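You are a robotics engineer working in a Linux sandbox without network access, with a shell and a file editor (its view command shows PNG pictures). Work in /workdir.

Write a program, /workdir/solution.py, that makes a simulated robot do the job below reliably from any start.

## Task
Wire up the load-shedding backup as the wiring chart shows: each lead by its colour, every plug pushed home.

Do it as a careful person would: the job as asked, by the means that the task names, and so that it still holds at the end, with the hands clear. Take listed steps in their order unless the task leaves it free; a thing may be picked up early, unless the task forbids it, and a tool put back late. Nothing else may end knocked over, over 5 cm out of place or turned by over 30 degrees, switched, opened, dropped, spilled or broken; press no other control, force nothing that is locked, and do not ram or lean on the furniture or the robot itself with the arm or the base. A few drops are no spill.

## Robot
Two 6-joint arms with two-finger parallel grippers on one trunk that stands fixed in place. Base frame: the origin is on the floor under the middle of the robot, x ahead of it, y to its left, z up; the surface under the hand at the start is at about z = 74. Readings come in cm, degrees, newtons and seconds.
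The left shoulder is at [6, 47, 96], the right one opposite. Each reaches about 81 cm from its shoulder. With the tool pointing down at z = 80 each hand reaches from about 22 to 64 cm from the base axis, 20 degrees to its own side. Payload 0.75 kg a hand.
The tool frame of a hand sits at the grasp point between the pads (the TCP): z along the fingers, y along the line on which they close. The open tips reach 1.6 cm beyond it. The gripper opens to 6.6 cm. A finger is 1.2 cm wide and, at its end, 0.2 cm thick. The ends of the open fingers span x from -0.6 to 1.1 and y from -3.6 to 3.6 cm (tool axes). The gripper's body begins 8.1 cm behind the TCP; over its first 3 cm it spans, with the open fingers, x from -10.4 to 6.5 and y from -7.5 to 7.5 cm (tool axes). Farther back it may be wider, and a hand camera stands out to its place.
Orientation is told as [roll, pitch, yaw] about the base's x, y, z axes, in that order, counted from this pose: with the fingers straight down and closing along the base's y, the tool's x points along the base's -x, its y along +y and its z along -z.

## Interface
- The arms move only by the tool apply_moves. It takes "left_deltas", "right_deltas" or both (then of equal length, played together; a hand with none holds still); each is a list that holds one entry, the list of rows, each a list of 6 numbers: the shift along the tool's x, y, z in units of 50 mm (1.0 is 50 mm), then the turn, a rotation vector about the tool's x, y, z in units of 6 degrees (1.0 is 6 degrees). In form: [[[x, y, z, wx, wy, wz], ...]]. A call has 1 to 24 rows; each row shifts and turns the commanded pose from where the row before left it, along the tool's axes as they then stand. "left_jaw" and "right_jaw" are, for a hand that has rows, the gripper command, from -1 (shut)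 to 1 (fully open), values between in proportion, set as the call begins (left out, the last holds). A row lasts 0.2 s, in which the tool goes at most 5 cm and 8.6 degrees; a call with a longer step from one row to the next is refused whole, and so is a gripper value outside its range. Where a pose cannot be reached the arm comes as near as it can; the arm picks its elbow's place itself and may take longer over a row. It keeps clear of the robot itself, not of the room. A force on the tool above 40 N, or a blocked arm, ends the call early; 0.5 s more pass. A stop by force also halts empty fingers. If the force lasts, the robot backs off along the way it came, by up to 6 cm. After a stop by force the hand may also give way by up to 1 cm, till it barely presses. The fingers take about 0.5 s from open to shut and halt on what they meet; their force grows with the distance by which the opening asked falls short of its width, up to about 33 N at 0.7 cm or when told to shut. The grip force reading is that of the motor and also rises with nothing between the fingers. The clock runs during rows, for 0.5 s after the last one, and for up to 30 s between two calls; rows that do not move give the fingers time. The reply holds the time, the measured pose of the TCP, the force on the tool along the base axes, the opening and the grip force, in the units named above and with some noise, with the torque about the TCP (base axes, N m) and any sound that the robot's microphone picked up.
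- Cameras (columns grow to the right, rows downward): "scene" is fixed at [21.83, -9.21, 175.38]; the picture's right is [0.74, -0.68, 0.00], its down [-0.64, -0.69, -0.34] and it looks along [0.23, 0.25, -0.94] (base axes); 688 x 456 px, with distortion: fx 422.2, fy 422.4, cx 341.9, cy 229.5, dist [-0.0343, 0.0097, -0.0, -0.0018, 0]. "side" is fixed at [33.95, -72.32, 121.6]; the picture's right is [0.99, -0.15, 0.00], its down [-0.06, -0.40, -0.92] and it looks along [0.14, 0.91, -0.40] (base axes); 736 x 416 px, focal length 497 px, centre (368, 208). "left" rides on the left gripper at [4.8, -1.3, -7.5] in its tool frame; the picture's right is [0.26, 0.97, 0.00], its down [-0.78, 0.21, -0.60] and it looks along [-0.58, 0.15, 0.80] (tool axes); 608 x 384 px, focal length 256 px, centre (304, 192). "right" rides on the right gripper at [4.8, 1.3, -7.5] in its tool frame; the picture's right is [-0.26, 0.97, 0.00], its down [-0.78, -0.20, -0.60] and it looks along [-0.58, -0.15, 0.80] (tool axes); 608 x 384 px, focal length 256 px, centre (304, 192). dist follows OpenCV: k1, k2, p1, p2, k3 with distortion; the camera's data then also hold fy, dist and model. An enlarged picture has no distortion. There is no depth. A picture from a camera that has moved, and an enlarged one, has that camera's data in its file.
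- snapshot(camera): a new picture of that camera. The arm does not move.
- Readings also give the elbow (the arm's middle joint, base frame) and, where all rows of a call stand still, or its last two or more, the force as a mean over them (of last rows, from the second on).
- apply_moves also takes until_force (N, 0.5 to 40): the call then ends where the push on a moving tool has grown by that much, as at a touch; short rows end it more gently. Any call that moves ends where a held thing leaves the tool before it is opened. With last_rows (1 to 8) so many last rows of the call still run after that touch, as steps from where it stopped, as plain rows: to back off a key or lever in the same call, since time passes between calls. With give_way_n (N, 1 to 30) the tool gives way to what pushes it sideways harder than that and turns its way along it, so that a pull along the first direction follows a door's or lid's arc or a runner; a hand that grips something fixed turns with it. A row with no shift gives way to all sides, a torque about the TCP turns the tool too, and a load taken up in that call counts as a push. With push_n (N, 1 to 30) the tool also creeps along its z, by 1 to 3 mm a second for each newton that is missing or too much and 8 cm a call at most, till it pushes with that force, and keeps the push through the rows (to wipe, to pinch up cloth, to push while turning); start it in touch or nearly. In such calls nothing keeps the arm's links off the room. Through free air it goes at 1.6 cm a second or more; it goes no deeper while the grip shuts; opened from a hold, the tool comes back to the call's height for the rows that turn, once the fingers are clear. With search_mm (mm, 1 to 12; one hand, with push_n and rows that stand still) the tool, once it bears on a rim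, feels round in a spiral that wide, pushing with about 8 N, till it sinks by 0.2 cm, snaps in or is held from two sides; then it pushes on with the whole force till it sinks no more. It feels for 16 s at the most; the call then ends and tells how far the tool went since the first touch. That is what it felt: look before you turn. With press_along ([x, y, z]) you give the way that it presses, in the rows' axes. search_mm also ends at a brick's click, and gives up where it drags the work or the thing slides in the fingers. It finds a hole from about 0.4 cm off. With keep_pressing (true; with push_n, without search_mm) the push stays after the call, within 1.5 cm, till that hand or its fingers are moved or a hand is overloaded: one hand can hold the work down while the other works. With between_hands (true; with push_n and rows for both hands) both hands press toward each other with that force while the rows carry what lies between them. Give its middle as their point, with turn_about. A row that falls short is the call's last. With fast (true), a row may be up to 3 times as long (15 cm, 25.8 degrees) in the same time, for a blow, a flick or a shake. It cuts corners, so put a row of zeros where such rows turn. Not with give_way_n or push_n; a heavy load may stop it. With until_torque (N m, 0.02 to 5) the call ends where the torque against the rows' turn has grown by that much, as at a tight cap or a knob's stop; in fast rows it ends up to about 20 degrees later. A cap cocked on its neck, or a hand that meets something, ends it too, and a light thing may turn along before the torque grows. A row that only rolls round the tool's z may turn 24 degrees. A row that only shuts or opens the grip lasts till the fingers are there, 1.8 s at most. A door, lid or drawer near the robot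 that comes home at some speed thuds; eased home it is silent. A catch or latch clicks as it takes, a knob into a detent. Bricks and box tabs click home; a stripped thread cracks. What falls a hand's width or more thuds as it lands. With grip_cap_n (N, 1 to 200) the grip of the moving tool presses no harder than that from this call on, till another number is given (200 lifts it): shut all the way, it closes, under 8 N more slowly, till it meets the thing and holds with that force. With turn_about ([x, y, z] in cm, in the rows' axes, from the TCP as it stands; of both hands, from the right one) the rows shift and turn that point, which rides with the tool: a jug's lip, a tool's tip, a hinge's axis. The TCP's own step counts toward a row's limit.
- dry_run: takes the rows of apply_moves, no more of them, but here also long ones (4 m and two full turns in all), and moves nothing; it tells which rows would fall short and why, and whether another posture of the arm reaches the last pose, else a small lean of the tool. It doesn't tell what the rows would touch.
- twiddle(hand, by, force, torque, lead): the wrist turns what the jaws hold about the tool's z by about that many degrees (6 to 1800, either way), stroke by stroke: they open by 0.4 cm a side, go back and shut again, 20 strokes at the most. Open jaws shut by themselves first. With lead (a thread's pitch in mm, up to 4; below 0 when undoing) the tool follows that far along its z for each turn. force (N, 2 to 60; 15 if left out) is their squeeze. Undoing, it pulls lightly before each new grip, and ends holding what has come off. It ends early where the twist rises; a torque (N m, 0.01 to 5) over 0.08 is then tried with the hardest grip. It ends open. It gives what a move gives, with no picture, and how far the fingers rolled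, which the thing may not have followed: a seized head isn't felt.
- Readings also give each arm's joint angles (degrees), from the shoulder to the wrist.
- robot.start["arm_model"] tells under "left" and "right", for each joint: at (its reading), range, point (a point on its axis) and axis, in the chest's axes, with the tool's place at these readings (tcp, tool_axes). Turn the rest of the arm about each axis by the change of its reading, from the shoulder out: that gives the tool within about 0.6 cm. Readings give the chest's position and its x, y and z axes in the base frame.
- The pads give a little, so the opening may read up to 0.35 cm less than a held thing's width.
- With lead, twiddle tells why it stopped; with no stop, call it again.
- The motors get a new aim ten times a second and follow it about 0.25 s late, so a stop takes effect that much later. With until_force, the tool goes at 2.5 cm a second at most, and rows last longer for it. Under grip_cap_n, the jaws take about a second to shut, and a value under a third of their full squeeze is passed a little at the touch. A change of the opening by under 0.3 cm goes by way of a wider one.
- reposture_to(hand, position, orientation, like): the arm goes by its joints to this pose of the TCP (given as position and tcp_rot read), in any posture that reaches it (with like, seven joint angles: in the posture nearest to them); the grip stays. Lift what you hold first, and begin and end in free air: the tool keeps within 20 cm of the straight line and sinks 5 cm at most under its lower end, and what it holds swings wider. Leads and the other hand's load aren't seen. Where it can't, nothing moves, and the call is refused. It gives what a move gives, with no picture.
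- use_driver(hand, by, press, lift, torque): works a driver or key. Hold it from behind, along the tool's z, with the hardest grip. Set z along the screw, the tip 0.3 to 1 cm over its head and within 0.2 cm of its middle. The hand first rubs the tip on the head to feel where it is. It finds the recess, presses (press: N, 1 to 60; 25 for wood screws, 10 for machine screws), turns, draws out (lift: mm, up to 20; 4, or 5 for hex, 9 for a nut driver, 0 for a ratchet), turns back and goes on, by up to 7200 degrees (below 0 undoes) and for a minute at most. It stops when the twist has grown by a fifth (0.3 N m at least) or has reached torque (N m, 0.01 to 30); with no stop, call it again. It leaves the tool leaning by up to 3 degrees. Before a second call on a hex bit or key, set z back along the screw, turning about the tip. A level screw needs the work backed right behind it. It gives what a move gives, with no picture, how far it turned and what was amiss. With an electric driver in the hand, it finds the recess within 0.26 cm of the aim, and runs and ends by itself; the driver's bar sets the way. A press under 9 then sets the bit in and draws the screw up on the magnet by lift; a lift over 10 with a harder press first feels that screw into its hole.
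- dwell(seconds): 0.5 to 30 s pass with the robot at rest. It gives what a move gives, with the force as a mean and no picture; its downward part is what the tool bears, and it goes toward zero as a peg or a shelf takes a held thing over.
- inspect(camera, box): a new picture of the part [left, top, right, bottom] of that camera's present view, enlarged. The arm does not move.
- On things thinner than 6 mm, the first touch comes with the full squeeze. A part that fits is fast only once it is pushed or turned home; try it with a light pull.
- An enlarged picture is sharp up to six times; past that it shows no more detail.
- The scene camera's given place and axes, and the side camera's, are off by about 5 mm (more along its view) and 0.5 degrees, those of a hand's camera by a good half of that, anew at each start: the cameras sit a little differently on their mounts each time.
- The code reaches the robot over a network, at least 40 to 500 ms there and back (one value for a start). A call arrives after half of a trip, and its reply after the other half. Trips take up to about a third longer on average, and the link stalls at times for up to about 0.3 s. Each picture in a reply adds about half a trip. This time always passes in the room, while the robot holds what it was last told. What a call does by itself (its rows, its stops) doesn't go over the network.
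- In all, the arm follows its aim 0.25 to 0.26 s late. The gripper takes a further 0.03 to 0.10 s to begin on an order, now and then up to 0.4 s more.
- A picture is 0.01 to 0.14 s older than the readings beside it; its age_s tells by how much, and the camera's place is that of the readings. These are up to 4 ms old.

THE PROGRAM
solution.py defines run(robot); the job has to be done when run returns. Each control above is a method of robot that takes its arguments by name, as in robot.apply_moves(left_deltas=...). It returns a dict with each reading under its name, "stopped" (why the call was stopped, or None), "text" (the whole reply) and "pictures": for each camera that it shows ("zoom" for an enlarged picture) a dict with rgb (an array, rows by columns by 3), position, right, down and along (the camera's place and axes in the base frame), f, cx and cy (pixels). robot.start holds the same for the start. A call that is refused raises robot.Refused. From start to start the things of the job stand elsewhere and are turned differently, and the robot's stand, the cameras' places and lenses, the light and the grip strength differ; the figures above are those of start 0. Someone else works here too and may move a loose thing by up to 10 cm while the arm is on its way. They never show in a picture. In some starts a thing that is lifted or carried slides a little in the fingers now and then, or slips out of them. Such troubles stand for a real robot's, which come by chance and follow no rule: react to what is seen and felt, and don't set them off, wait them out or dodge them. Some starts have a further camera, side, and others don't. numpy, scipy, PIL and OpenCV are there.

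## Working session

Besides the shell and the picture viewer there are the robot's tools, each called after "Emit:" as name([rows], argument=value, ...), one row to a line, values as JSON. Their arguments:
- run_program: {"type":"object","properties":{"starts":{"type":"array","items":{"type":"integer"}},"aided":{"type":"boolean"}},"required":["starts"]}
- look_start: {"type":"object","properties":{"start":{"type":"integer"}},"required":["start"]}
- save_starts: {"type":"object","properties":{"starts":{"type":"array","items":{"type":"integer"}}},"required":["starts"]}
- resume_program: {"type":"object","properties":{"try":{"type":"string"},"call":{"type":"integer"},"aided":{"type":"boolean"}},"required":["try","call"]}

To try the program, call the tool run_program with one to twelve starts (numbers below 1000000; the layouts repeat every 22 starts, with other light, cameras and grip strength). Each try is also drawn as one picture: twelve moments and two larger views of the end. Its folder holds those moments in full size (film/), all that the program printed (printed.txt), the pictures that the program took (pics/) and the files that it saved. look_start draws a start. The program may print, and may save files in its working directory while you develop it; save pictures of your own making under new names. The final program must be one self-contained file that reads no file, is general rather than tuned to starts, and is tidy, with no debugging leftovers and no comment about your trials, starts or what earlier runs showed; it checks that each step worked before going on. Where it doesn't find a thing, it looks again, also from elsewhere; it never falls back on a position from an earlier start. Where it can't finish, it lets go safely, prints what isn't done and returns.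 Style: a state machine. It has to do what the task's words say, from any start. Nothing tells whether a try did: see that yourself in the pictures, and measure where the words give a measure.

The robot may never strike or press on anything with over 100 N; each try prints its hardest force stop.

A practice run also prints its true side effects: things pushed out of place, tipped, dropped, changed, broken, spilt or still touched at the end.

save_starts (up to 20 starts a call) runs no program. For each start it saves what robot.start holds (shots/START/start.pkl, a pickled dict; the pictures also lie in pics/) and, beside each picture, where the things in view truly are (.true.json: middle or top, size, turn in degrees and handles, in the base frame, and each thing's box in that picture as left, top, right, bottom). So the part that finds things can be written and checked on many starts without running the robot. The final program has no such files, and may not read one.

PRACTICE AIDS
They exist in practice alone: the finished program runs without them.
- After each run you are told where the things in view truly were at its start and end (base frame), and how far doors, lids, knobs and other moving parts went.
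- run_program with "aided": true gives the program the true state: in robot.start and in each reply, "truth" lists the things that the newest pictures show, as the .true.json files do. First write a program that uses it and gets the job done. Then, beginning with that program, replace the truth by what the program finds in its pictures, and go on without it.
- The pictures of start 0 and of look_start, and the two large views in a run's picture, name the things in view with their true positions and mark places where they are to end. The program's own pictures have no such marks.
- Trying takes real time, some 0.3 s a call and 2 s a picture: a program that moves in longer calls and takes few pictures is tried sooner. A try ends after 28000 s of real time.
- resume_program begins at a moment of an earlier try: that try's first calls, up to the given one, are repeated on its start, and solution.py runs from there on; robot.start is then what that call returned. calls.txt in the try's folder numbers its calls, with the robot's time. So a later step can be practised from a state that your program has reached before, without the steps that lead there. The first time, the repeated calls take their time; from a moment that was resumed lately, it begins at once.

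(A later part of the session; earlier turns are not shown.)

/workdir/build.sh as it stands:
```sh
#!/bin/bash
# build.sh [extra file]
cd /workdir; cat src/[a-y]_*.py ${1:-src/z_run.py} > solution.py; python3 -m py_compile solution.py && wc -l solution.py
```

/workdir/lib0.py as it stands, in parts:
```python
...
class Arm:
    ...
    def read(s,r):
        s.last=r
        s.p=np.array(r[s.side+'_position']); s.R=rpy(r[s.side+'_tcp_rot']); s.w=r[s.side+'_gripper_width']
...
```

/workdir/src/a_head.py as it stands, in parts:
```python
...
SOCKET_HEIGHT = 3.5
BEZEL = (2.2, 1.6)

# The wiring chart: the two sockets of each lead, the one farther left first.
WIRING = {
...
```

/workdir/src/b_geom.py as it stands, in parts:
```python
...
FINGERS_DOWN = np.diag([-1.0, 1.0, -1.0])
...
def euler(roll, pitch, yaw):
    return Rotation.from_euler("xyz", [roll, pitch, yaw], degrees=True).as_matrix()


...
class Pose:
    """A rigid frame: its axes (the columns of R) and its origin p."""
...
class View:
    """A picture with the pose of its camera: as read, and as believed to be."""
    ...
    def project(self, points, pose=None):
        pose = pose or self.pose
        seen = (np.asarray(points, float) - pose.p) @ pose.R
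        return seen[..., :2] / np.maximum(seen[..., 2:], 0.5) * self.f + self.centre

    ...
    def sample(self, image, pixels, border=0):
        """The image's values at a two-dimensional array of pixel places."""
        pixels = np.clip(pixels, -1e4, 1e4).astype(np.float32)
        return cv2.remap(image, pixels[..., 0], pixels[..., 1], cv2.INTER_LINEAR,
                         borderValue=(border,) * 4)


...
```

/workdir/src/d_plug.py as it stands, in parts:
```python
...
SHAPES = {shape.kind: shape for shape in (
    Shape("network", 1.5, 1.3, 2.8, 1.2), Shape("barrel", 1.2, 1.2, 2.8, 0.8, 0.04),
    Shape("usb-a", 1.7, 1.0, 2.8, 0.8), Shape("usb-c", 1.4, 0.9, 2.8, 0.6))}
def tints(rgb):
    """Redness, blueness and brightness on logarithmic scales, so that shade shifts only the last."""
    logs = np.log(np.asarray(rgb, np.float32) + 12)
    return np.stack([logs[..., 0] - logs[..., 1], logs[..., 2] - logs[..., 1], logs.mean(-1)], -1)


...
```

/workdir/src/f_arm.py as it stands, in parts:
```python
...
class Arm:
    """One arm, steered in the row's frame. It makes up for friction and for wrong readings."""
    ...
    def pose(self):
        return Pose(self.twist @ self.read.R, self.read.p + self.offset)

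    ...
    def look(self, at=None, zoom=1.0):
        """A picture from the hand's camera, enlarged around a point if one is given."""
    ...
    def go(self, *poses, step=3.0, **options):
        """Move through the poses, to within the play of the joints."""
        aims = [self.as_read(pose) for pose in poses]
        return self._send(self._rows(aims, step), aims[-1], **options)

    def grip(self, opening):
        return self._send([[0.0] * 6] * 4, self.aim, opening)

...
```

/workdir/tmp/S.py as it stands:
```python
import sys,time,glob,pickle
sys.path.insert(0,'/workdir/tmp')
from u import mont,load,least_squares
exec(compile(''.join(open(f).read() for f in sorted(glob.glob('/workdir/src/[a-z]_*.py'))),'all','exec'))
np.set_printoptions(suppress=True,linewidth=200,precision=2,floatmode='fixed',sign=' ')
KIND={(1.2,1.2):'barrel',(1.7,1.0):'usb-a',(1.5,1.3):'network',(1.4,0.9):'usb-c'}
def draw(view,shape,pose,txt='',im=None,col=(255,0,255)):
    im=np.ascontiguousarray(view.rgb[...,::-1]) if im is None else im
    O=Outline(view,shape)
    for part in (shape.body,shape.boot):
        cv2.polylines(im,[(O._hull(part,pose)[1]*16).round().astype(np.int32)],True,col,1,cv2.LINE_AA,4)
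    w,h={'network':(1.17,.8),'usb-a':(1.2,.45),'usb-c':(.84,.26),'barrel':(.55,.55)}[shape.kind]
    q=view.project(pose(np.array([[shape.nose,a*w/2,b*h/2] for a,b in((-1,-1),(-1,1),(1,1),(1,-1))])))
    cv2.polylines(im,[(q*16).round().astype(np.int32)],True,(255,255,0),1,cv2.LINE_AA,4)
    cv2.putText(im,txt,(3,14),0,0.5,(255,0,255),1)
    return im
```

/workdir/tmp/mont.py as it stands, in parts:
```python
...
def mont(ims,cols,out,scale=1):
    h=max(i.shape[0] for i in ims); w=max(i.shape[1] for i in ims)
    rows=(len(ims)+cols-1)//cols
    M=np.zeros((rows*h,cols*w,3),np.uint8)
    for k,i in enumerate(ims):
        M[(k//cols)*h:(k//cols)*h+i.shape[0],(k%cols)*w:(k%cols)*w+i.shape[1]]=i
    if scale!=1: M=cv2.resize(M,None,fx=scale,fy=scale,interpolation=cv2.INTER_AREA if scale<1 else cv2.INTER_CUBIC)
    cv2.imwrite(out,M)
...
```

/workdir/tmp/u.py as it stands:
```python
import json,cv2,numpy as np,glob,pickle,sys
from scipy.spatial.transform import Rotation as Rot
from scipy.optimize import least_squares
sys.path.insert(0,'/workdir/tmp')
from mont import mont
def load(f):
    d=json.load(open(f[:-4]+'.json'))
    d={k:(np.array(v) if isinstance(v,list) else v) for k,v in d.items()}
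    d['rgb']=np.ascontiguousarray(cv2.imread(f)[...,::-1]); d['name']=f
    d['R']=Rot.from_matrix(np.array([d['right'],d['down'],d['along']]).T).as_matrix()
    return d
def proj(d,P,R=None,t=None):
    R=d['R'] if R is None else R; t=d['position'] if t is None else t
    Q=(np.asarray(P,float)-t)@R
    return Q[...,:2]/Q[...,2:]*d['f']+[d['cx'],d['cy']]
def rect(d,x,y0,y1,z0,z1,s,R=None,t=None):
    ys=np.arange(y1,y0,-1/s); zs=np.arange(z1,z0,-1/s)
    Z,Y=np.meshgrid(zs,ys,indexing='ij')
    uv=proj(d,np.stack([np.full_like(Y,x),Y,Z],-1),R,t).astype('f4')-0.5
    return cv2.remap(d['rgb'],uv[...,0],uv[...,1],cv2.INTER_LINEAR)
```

Emit:
run_program(starts=[2], aided=true)

```text
start 2: the program ran to its end; ended at 134 s after 93 calls; force stops 0; side effects: none; picture: runs/014_start2/film.png
truly, at the start (base frame, cm): blue lead middle [31.6, 32.7, 74.4]; blue plug middle [44.4, 34.4, 74.6], turned -106.0 degrees; blue plug middle [40.2, 22.2, 74.6], turned -124.0 degrees; white lead middle [34.7, 21.9, 74.2]; white plug middle [44.3, 30.4, 74.4], turned -70.0 degrees; white plug middle [46.7, 20.9, 74.5], turned -72.0 degrees; red lead middle [34.6, -3.5, 74.2]; red plug middle [41.0, 7.3, 74.6], turned -52.0 degrees; red plug middle [46.6, 0.0, 74.6], turned -52.0 degrees; green lead middle [30.6, -16.3, 74.3]; green plug middle [42.2, -11.2, 74.6], turned -87.0 degrees; green plug middle [42.6, -20.4, 74.6], turned -87.0 degrees; yellow lead middle [31.8, -29.6, 74.3]; yellow plug middle [43.5, -24.6, 74.6], turned -88.0 degrees; yellow plug middle [43.7, -33.8, 74.6], turned -88.0 degrees
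truly, at the end (base frame, cm): blue lead middle [31.6, 32.7, 74.4]; blue plug middle [44.4, 34.4, 74.6], turned -106.0 degrees; blue plug middle [40.2, 22.2, 74.6], turned -124.0 degrees; white lead middle [34.7, 21.9, 74.2]; white plug middle [44.3, 30.4, 74.4], turned -70.0 degrees; white plug middle [46.7, 20.9, 74.5], turned -72.0 degrees; red lead middle [38.8, 8.7, 75.2]; red plug middle [52.6, 12.5, 77.9], turned -89.0 degrees; red plug middle [47.1, 0.1, 74.6], turned -101.0 degrees; green lead middle [44.0, -33.5, 76.4]; green plug middle [52.0, -41.8, 75.8], turned -175.0 degrees; green plug middle [52.3, -37.1, 77.8], turned -87.0 degrees; yellow lead middle [31.9, -29.8, 74.3]; yellow plug middle [43.6, -24.7, 74.6], turned -85.0 degrees; yellow plug middle [43.7, -33.8, 74.6], turned -88.0 degrees
.4  -0.27  0.4 ] sd [0.07 0.09 0.09]
in 0.69 in hand [ 0.21 -0.34 -0.98] [-1.   3.2 -1.9] nose [ 0.83 -0.14 -0.06] [-0.6  6.6  0.4]
([52.3, -37.1, 78.1], 2.0, 81)
still [ 0.   -0.01 -0.04] [-3.7 -0.2  2.7]
   > right joints allow a turn about the tool's z of: [150.0, -200.0]
open [ 0.   -0.   -0.03] [-2.1 -0.7  0. ]
 panel 15 [ 0.04 -0.01  0.  ] [0.03 0.29 0.05] sd [0.08 0.09 0.12]
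open 0.74 in hand [ 0.09 -0.3  -1.11] [-1.5 -3.4 -0. ] nose [ 0.75 -0.06 -0.05] [-1.   0.4  2.2]
59 [-53.72   2.02 -74.88]
===== red BATTERY 12 V
hover barrel 0.9 [-11.87   9.48   0.15] [-0.9 -1.3 39. ]
 err [-0.03  0.01  0.03]
low 1.0 [-0.19 -0.14  0.07] [-0.  -1.  38.6]
 err [-0.06  0.09 -0.04] [-1.2  2.1  1.7]
touch stopped in row 3 (left hand): the force on the tool changed by as much as was asked; the commanded pose now lies on the row's line, as far along as the tool got [-0.19 -0.05  0.14] [-0.3 -3.1  6.2]
grip None 1.06 [-0.29  0.07  0.16] [-0.4  1.   0.8]
 panel 14 [ 0.22 -0.24 -0.04] [-0.63  0.52 -0.27] sd [0.07 0.05 0.12]
stage 0.0 in hand [-0.01  0.   -0.  ] [-0.  0.  0.] nose [-4.6  -0.2   0.52] [-0.8  0.8 -0.1]
 err [-0.03 -0.03 -0.02]
 panel 11 [-0.08  0.08 -0.06] [-0.22 -0.4  -0.15] sd [0.09 0.08 0.12]
2.5 0.0 in hand [-0.02  0.01 -0.01] [-0.  0.  0.] nose [-2.59 -0.01 -0.07] [-0.4 -0.2 -0.3]
 err [ 0.   -0.02 -0.02]
 panel 11 [ 0.03 -0.06 -0.02] [-0.1   0.07 -0.11] sd [0.04 0.05 0.07]
1.2 0.0 in hand [-0.03  0.01 -0.01] [-0.  0.  0.] nose [-1.17 -0.1  -0.06] [-0.1  0.  -0. ]
 err [-0.08 -0.03  0.01] [-3.6  3.1  1.4]
push stopped in row 3 (left hand): it sank and bears again, or is held from two sides; the commanded pose is now the measured one [ 1.25 -0.37  0.42] [-2.8  0.6  0.1] 126.2
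   > left joints allow a turn about the tool's z of: [230.0, -110.0]
   > the left tool went since the first touch: [0.97, -0.31, 0.6]
   > heard: snap
   > stopped in row 3 (left hand): it sank and bears again, or is held from two sides; the commanded pose is now the measured one
 panel 24 [-0.08 -0.21 -0.01] [-0.28  0.16 -0.34] sd [0.03 0.02 0.04]
in 0.0 in hand [ 0.04 -0.01  0.13] [0.1 3.8 0.5] nose [ 0.79 -0.62  0.34] [0.6 7.4 0.5]
([52.6, 12.5, 78.0], 1.0, 84)
still [-0.01  0.02 -0.02] [-1.7 -0.3  0.7]
   > left joints allow a turn about the tool's z of: [230.0, -110.0]
open [ 0.04 -0.09 -0.01] [ 2.7 -1.6 -0.2]
 panel 26 [-0.01  0.01  0.02] [-0.    0.01  0.02] sd [0.03 0.02 0.04]
open 0.26 in hand [ 1.32  0.29 -0.66] [-0.3 -6.7  2. ] nose [ 2.07 -0.42 -0.4 ] [ 0.1 -3.3  1.6]
```

```bash
cd /workdir && head -56 runs/014_start2/printed.txt | cut -c1-210 | sed 's/  */ /g' | grep -v "joints allow"; cat > tmp/t_log.py <<'E'
from S import *
L=pickle.load(open(sys.argv[1]+'/log.pkl','rb')); ims=[]
for tag,kind,rgb,f,c,R,p,QR,Qp in L:
    if tag not in sys.argv[2:]: continue
    v=View(dict(rgb=rgb,f=f,cx=c[0]+.5,cy=c[1]+.5,right=R[:,0],down=R[:,1],along=R[:,2],position=p))
    ims.append(draw(v,SHAPES[kind],Pose(QR,Qp),tag)[:,110:500] if QR is not None else rgb[...,::-1])
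mont(ims,4,'tmp/o.png')
E
python3 tmp/t_log.py runs/014_start2 low 1.2 in open
```

```text
70 [-54.22 0.17 -74.61]
===== green ROUTER LAN
hover network 1.0 [-10.83 -10.3 0.02] [-0.6 1.9 2.2]
 err [0.05 0.06 0.05]
low 1.0 [ 0.07 0.08 -0.07] [-1.7 -0.2 1.9]
 err [ 0.12 -0.07 -0.13] [-1.9 -3.3 1.4]
touch stopped in row 2 (right hand): the force on the tool changed by as much as was asked; the commanded pose now lies on the row's line, as far along as the tool got [-0.14 -0.01 0.4 ] [ 1.1 -0.3 1.5]
grip None 1.38 [-0.21 -0.06 0.4 ] [ 0.1 -1.5 1.7]
 panel 16 [ 0.19 0. -0.32] [ 0.61 -0.73 0.25] sd [0.08 0.12 0.12]
stage 0.87 in hand [ 0.15 -0.26 -0.38] [ 0.1 1.2 -0.7] nose [-4.6 -0.1 -0.19] [ 1.6 0.7 -0.7]
 err [-0. 0.13 -0.16]
 panel 24 [-0.12 0.06 -0.03] [-0.1 -0.09 -0.45] sd [0.04 0.03 0.09]
2.5 0.86 in hand [ 0.18 -0.28 -0.39] [-0.3 0.9 -1.1] nose [-2.6 0.13 -0.15] [-0.4 -0.2 -0.9]
 err [-0.04 -0.14 -0.03]
 panel 27 [-0.01 0.01 0.01] [0.12 0.17 0.17] sd [0.03 0.02 0.07]
1.2 0.89 in hand [ 0.18 -0.29 -0.4 ] [-0.5 0.9 -1.4] nose [-1.24 -0.14 0. ] [-0.3 0.2 -0.2]
 err [-0.04 0.14 -0.05] [-3.2 -1.7 0.7]
push None [ 0.48 0.02 -0.09] [-7.6 -0.8 -1. ] 42.8
 > the right tool went since the first touch: [0.05, 0.03, 0.01]
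 panel 25 [-0.03 0.07 0. ] [0.13 0.04 0.07] sd [0.03 0.02 0.06]
in 0.88 in hand [ 0.21 -0.3 -0.35] [-0.9 -1.9 -1. ] nose [ 0.06 0.22 -0.08] [-1.7 -1.3 0.5]
([51.5, -25.2, 77.7], 1.0, 91)
still [ 0.04 -0.01 -0.01] [-8.4 -1.9 -0.6]
open [ 0.23 -0.11 0.1 ] [-1.3 -1.3 0.1]
 panel 36 [ 0.03 -0.02 0. ] [0.05 0.33 0.08] sd [0.03 0.02 0.05]
open 0.12 in hand [-0.7 -0.34 0.36] [-1.1 -3.1 -0.5] nose [-0.6 0.07 0.79] [-2.1 -2.5 1.2]
===== green PHONE LAN
hover network 0.6 [ -9.16 -19.9 0.38] [ 1.1 -0.2 26.1]
 err [0.11 0.19 0.12]
low 0.84 [ 0.11 0.18 -0.27] [-0.4 -0. 25.8]
 err [0.09 0.39 0.42] [-4.3 -1.7 6.7]
touch stopped in row 2 (right hand): the force on the tool changed by as much as was asked; the commanded pose now lies on the row's line, as far along as the tool got [-0.15 0.33 0.91] [2.5 2. 3.3]
grip None 1.39 [-0.29 0.16 0.91] [ 0.8 1.1 -0.2]
 panel 19 [-0.01 -0.02 -0.42] [-0.43 -0.59 -0.6 ] sd [0.05 0.09 0.14]
stage 0.63 in hand [ 0.12 -0.15 -0.33] [ -2.1 -11.2 2. ] nose [-5. -0.28 -0.03] [ -2.6 -11.2 0.9]
 err [ 0.02 -0.03 -0.23]
 panel 22 [-0.05 0.38 0.02] [ 0.95 -0.29 0.83] sd [0.05 0.07 0.11]
2.5 0.77 in hand [ 0.37 -0.34 -0.9 ] [-0.9 -1.5 -1.1] nose [-2.39 0.24 -0.96] [ 1.7 9.1 -1.9]
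 err [ 0.15 -0.34 -0.68]
 panel 14 [-0.04 -0.23 -0.13] [-0.41 -0.33 -0.6 ] sd [0.08 0.11 0.14]
1.2 0.7 in hand [ 0.29 -0.32 -0.86] [-0.2 -0.9 -1.2] nose [-1.24 -0.59 -0.81] [ 0.1 1.5 -1. ]
 err [-0.4 -0.07 -0.36] [-0.7 -0.2 -0.6]
push stopped in row 3 (right hand): it sank and bears again, or is held from two sides; the commanded pose is now the measured one [ 1.77 -0.19 0.61] [-3.9 -0.1 4.3] 87.9
 > the right tool went since the first touch: [0.94, -0.38, 0.04]
 > stopped in row 3 (right hand): it sank and bears again, or is held from two sides; the commanded pose is now the measured one
 panel 11 [-0.06 0.07 0.02] [ 0.4 -0.27 0.4 ] sd [0.07 0.09 0.09]
in 0.69 in hand [ 0.21 -0.34 -0.98] [-1. 3.2 -1.9] nose [ 0.83 -0.14 -0.06] [-0.6 6.6 0.4]
([52.3, -37.1, 78.1], 2.0, 81)
still [ 0. -0.01 -0.04] [-3.7 -0.2 2.7]
open [ 0. -0. -0.03] [-2.1 -0.7 0. ]
 panel 15 [ 0.04 -0.01 0. ] [0.03 0.29 0.05] sd [0.08 0.09 0.12]
open 0.74 in hand [ 0.09 -0.3 -1.11] [-1.5 -3.4 -0. ] nose [ 0.75 -0.06 -0.05] [-1. 0.4 2.2]
```

View /workdir/tmp/o.png

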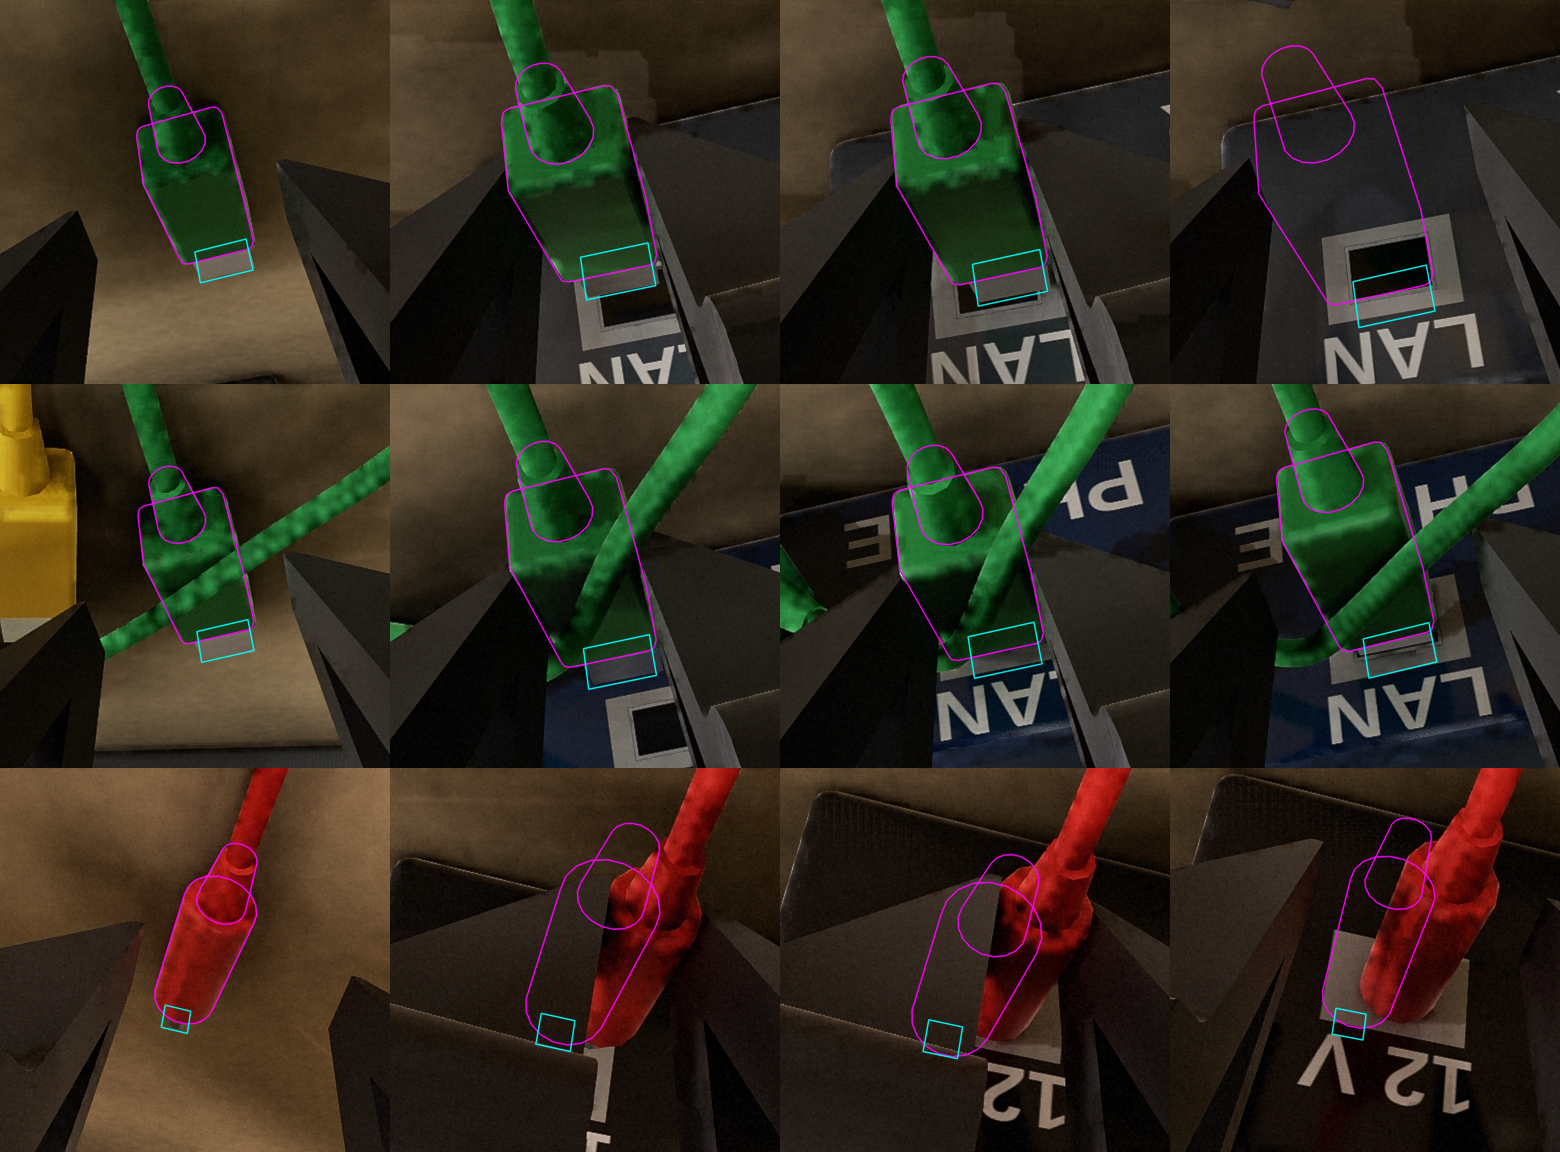

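```bash
cd /workdir
cat > exp/e3.py <<'E'

import pickle
def tool(p,pitch,yaw=0): return Pose(euler(0,pitch,yaw)@FINGERS_DOWN,p)
def run(robot):
    L=[]
    for side,sg in (('right',-1),('left',1)):
        A=Arm(robot,side)
        A.go(tool([-24,34*sg,20],0))
        for w in (6.6,3.3,1.4,0):
            A.grip(w); A.grip(w); v=A.look(A.pose([0.6,0,1.6]),2.2 if w>5 else 3)
            L.append((side,A.width,v.rgb,v.f,v.centre,A.mount.R,A.mount.p))
    pickle.dump(L,open('log.pkl','wb'))
E
./build.sh exp/e3.py
```

```text
724 solution.py
```

Emit:
run_program(starts=[2,3])

```text
start 2: the program ran to its end; ended at 29 s after 26 calls; force stops 0; side effects: none; picture: runs/015_start2/film.png
truly, at the start (base frame, cm): blue lead middle [31.6, 32.7, 74.4]; blue plug middle [44.4, 34.4, 74.6], turned -106.0 degrees; blue plug middle [40.2, 22.2, 74.6], turned -124.0 degrees; white lead middle [34.7, 21.9, 74.2]; white plug middle [44.3, 30.4, 74.4], turned -70.0 degrees; white plug middle [46.7, 20.9, 74.5], turned -72.0 degrees; red lead middle [34.6, -3.5, 74.2]; red plug middle [41.0, 7.3, 74.6], turned -52.0 degrees; red plug middle [46.6, 0.0, 74.6], turned -52.0 degrees; green lead middle [30.6, -16.3, 74.3]; green plug middle [42.2, -11.2, 74.6], turned -87.0 degrees; green plug middle [42.6, -20.4, 74.6], turned -87.0 degrees; yellow lead middle [31.8, -29.6, 74.3]; yellow plug middle [43.5, -24.6, 74.6], turned -88.0 degrees; yellow plug middle [43.7, -33.8, 74.6], turned -88.0 degrees
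truly, at the end (base frame, cm): blue lead middle [31.6, 32.7, 74.4]; blue plug middle [44.4, 34.4, 74.6], turned -106.0 degrees; blue plug middle [40.2, 22.2, 74.6], turned -124.0 degrees; white lead middle [34.7, 21.9, 74.2]; white plug middle [44.3, 30.4, 74.4], turned -70.0 degrees; white plug middle [46.7, 20.9, 74.5], turned -72.0 degrees; red lead middle [34.6, -3.5, 74.2]; red plug middle [41.0, 7.3, 74.6], turned -52.0 degrees; red plug middle [46.6, 0.0, 74.6], turned -52.0 degrees; green lead middle [30.6, -16.3, 74.3]; green plug middle [42.2, -11.2, 74.6], turned -87.0 degrees; green plug middle [42.6, -20.4, 74.6], turned -87.0 degrees; yellow lead middle [31.8, -29.6, 74.3]; yellow plug middle [43.5, -24.6, 74.6], turned -88.0 degrees; yellow plug middle [43.7, -33.8, 74.6], turned -88.0 degrees

start 3: the program ran to its end; ended at 29 s after 26 calls; force stops 0; side effects: none; picture: runs/015_start3/film.png
truly, at the start (base frame, cm): blue lead middle [34.1, 30.7, 74.2]; blue plug middle [45.2, 35.7, 74.6], turned -93.0 degrees; blue plug middle [46.3, 26.0, 74.6], turned -92.0 degrees; white lead middle [33.9, 29.0, 74.4]; white plug middle [46.6, 30.3, 74.4], turned -104.0 degrees; white plug middle [43.3, 21.4, 74.5], turned -101.0 degrees; red lead middle [31.0, 14.5, 74.2]; red plug middle [43.5, 14.1, 74.6], turned -114.0 degrees; red plug middle [39.8, 5.6, 74.6], turned -114.0 degrees; green lead middle [37.6, -9.8, 74.3]; green plug middle [48.7, -3.8, 74.6], turned -83.0 degrees; green plug middle [49.8, -13.0, 74.6], turned -83.0 degrees; yellow lead middle [29.2, -18.6, 74.3]; yellow plug middle [41.8, -18.4, 74.6], turned -111.0 degrees; yellow plug middle [38.6, -27.1, 74.6], turned -111.0 degrees
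truly, at the end (base frame, cm): blue lead middle [34.1, 30.7, 74.2]; blue plug middle [45.2, 35.7, 74.6], turned -93.0 degrees; blue plug middle [46.3, 26.0, 74.6], turned -92.0 degrees; white lead middle [33.9, 29.0, 74.4]; white plug middle [46.6, 30.3, 74.4], turned -104.0 degrees; white plug middle [43.3, 21.4, 74.5], turned -101.0 degrees; red lead middle [31.0, 14.5, 74.2]; red plug middle [43.5, 14.1, 74.6], turned -114.0 degrees; red plug middle [39.8, 5.6, 74.6], turned -114.0 degrees; green lead middle [37.6, -9.8, 74.3]; green plug middle [48.7, -3.8, 74.6], turned -83.0 degrees; green plug middle [49.8, -13.0, 74.6], turned -83.0 degrees; yellow lead middle [29.2, -18.6, 74.3]; yellow plug middle [41.8, -18.4, 74.6], turned -111.0 degrees; yellow plug middle [38.6, -27.1, 74.6], turned -111.0 degrees
```

```bash
cd /workdir && cat > tmp/t_tip.py <<'E'
from S import *
ims=[]
for d in sorted(glob.glob('runs/015_*')):
  for side,w,rgb,f,c,R,p in pickle.load(open(d+'/log.pkl','rb')):
    v=View(dict(rgb=rgb,f=f,cx=c[0]+.5,cy=c[1]+.5,right=R[:,0],down=R[:,1],along=R[:,2],position=p))
    im=np.ascontiguousarray((255*(rgb[...,::-1]/255.)**.7).astype('u1'))
    for sg in(-1,1):
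        q=v.project([[.6,sg*(w/2+.2),1.6],[.6,sg*w/2,1.6],[-.6,sg*w/2,1.6],[-.6,sg*(w/2+.2),1.6]])
        cv2.polylines(im,[q.round().astype('i4')],True,(255,0,255))
    cv2.putText(im,f'{d[-6:]} {side} {w}',(3,14),0,.6,(255,0,255)); ims.append(im)
mont(ims[:12],4,'tmp/o.png',.7)
E
python3 tmp/t_tip.py
```

```text
(no output)
```

View /workdir/tmp/o.png

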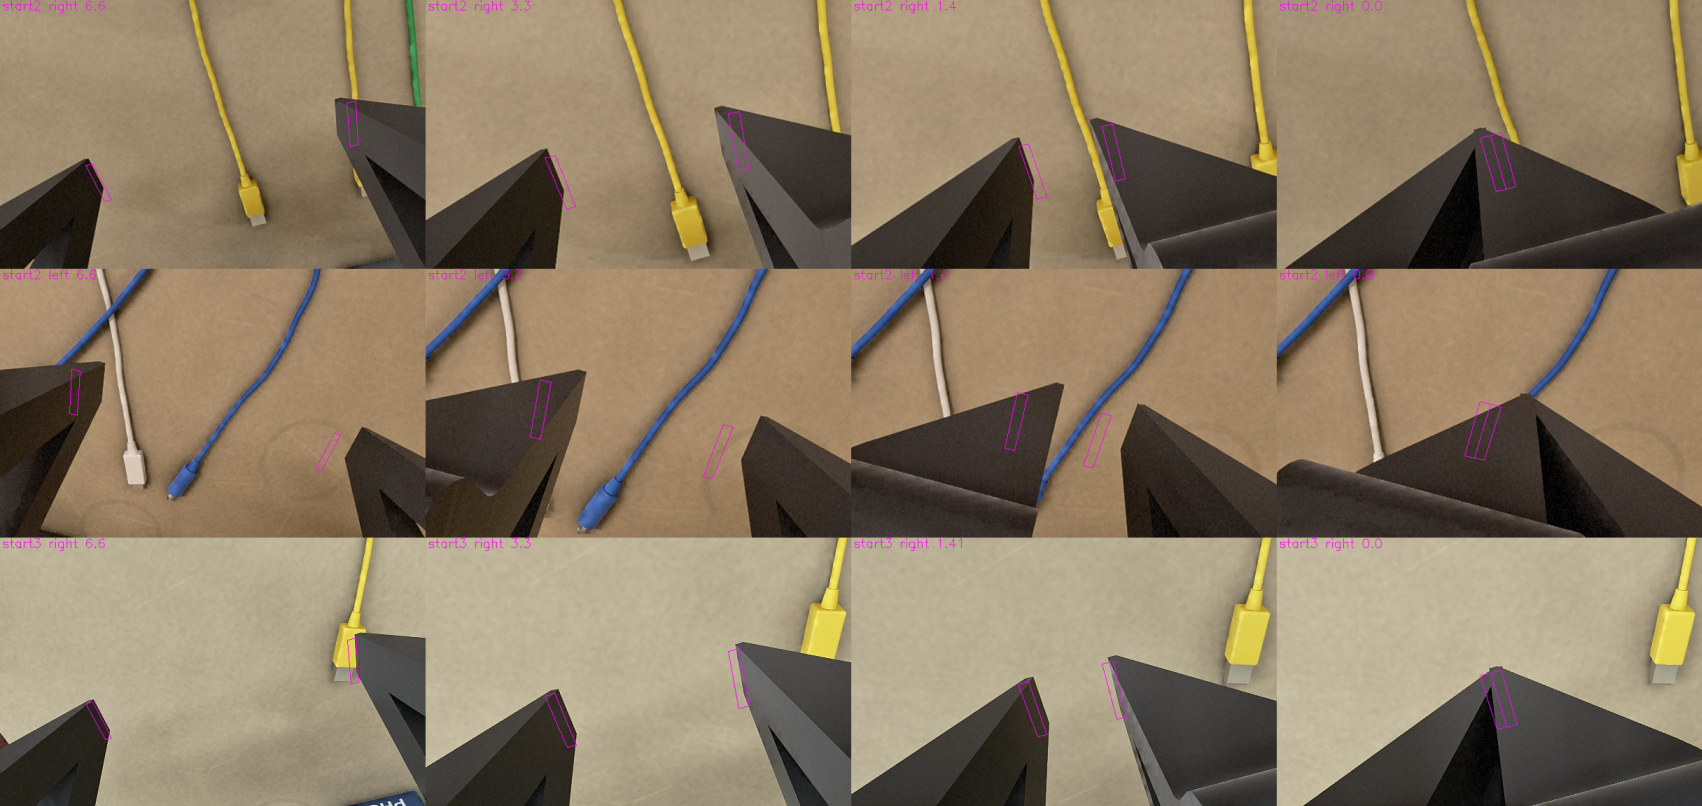

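```bash
cd /workdir && cat >> src/e_find.py <<'E'


def camera_on_hand(view, mount, opening):
    """Where the camera truly sits in the tool's frame, from the fingertips' corners; or None."""
    colours = tints(cv2.GaussianBlur(view.rgb, (0, 0), 0.8))
    colours -= np.median(colours[:len(colours) // 2].reshape(-1, 3), axis=0)
    dark = (colours[..., 2] < -0.4) & (abs(colours[..., 0]) < 0.35) & (abs(colours[..., 1]) < 0.55)
    labels, _ = ndimage.label(cv2.morphologyEx(dark.astype(np.uint8), cv2.MORPH_OPEN, np.ones((3, 3))))
    across, through = [], []
    for side in (-1, 1):
        corner = np.array([TIP_BACK, side * opening / 2, TIP_REACH])
        tip, beyond = view.project([corner, corner + [0.8, -0.6 * side, 0]], mount)
        pixels = np.argwhere(labels)[:, ::-1]
        pixels = pixels[np.linalg.norm(pixels - tip, axis=1) < 2 * np.linalg.norm(beyond - tip)]
        if len(pixels) < 200:
            return None
        owners = labels[pixels[:, 1], pixels[:, 0]]
        pixels = pixels[owners == np.bincount(owners).argmax()]
        ray = mount.R @ np.r_[(pixels[np.argmax(pixels @ (beyond - tip))] - view.centre) / view.f, 1]
        across.append(np.eye(3) - np.outer(ray, ray) / (ray @ ray))
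        through.append(across[-1] @ corner)
    place, miss = np.linalg.lstsq(np.vstack(across), np.concatenate(through), rcond=None)[:2]
    if miss[0] > 0.1 ** 2 or np.linalg.norm(place - mount.p) > 1.6:
        return None
    return Pose(mount.R, place)
E
python3 - <<'E'
s=open('/workdir/src/a_head.py').read()
s=s.replace("BEZEL = (2.2, 1.6)\n","BEZEL = (2.2, 1.6)\nTIP_REACH, TIP_BACK, TIP_FRONT = 1.6, 0.7, -0.5     # the end of a finger, in the tool's frame\n")
open('/workdir/src/a_head.py','w').write(s)
E
cat > tmp/t_tip.py <<'E'
from S import *
for d in sorted(glob.glob('runs/015_*')):
  for side,w,rgb,f,c,R,p in pickle.load(open(d+'/log.pkl','rb')):
    if w<3: continue
    v=View(dict(rgb=rgb,f=f,cx=c[0]+.5,cy=c[1]+.5,right=R[:,0],down=R[:,1],along=R[:,2],position=p))
    m=camera_on_hand(v,Pose(R,p),w); print(d,side,w,m and m.p-p)
E
python3 tmp/t_tip.py
```

```text
runs/015_start2 right 6.6 [ 0.09  0.21 -0.32]
runs/015_start2 right 3.3 [ 0.07  0.20 -0.32]
runs/015_start2 left 6.6 None
runs/015_start2 left 3.3 None
runs/015_start3 right 6.6 [-0.04 -0.15  0.18]
runs/015_start3 right 3.3 [-0.06 -0.15  0.19]
runs/015_start3 left 6.6 None
runs/015_start3 left 3.3 [-0.37 -0.12 -0.10]
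```

```bash
cd /workdir && cat > tmp/t_tip2.py <<'E'
from S import *
ims=[]
for d in sorted(glob.glob('runs/015_*')):
  for side,w,rgb,f,c,R,p in pickle.load(open(d+'/log.pkl','rb')):
    if w<3 or side!='left': continue
    v=View(dict(rgb=rgb,f=f,cx=c[0]+.5,cy=c[1]+.5,right=R[:,0],down=R[:,1],along=R[:,2],position=p))
    colours = tints(cv2.GaussianBlur(v.rgb, (0, 0), 0.8))
    colours -= np.median(colours[:len(colours) // 2].reshape(-1, 3), axis=0)
    dark = (colours[..., 2] < -0.4) & (abs(colours[..., 0]) < 0.35) & (abs(colours[..., 1]) < 0.55)
    im=np.ascontiguousarray(rgb[...,::-1]); im[dark]//=2; im[dark,2]+=100
    for sg in(-1,1):
        corner=np.array([.7,sg*w/2,1.6]); tip,b=v.project([corner,corner+[.8,-.6*sg,0]],Pose(R,p))
        cv2.circle(im,tuple(tip.astype(int).tolist()),int(2*np.linalg.norm(b-tip)),(255,255,0)); cv2.line(im,tuple(tip.astype(int).tolist()),tuple(b.astype(int).tolist()),(255,255,0))
    ims.append(im)
mont(ims,2,'tmp/o.png',.6)
E
python3 tmp/t_tip2.py
```

```text
(no output)
```

View /workdir/tmp/o.png

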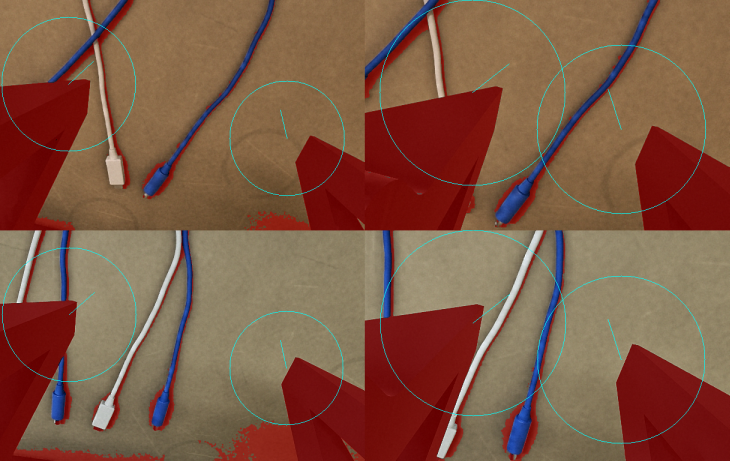

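```bash
cd /workdir && python3 - <<'E'
s=open('src/e_find.py').read()
s=s.replace('''    labels, _ = ndimage.label(cv2.morphologyEx(dark.astype(np.uint8), cv2.MORPH_OPEN, np.ones((3, 3))))
''','''    stout = ndimage.distance_transform_edt(dark) > 6
    labels, _ = ndimage.label(dark & (ndimage.distance_transform_edt(~stout) < 11))
''')
open('src/e_find.py','w').write(s)
E
python3 tmp/t_tip.py
```

```text
runs/015_start2 right 6.6 [ 0.07  0.21 -0.31]
runs/015_start2 right 3.3 [ 0.09  0.21 -0.36]
runs/015_start2 left 6.6 [-0.31 -0.57  0.13]
runs/015_start2 left 3.3 [-0.29 -0.57  0.08]
runs/015_start3 right 6.6 [-0.06 -0.15  0.19]
runs/015_start3 right 3.3 [-0.08 -0.15  0.21]
runs/015_start3 left 6.6 [-0.37 -0.13 -0.10]
runs/015_start3 left 3.3 [-0.35 -0.14 -0.14]
```

```bash
cd /workdir && cat > tmp/t_tip3.py <<'E'
from S import *
ims=[]
for d in sorted(glob.glob('runs/015_*')):
  for side,w,rgb,f,c,R,p in pickle.load(open(d+'/log.pkl','rb')):
    v=View(dict(rgb=rgb,f=f,cx=c[0]+.5,cy=c[1]+.5,right=R[:,0],down=R[:,1],along=R[:,2],position=p))
    if w>5: eye=camera_on_hand(v,Pose(R,p),w)
    if not 1<w<4 or side!='left' or '3' in d[-1]: continue
    for sg in (-1,1):
        zs=np.arange(-2.5,2.5,.02); xs=np.arange(-3,3,.02); Z,X=np.meshgrid(zs,xs,indexing='ij')
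        im=v.sample(rgb,v.project(np.dstack([X,np.full_like(X,sg*w/2),Z]),eye))[...,::-1]
        im=np.ascontiguousarray((255*(im/255.)**.55).astype('u1'))
        for k in range(-2,3):
            cv2.line(im,(int((k+3)*50),0),(int((k+3)*50),250),(255,0,255) if k==0 else (255,200,0)); cv2.line(im,(0,int((k+2.5)*50)),(300,int((k+2.5)*50)),(255,0,255) if k==0 else (255,200,0))
        ims.append(im)
mont(ims,4,'tmp/o.png',1.2)
E
python3 tmp/t_tip3.py
```

```text
(no output)
```

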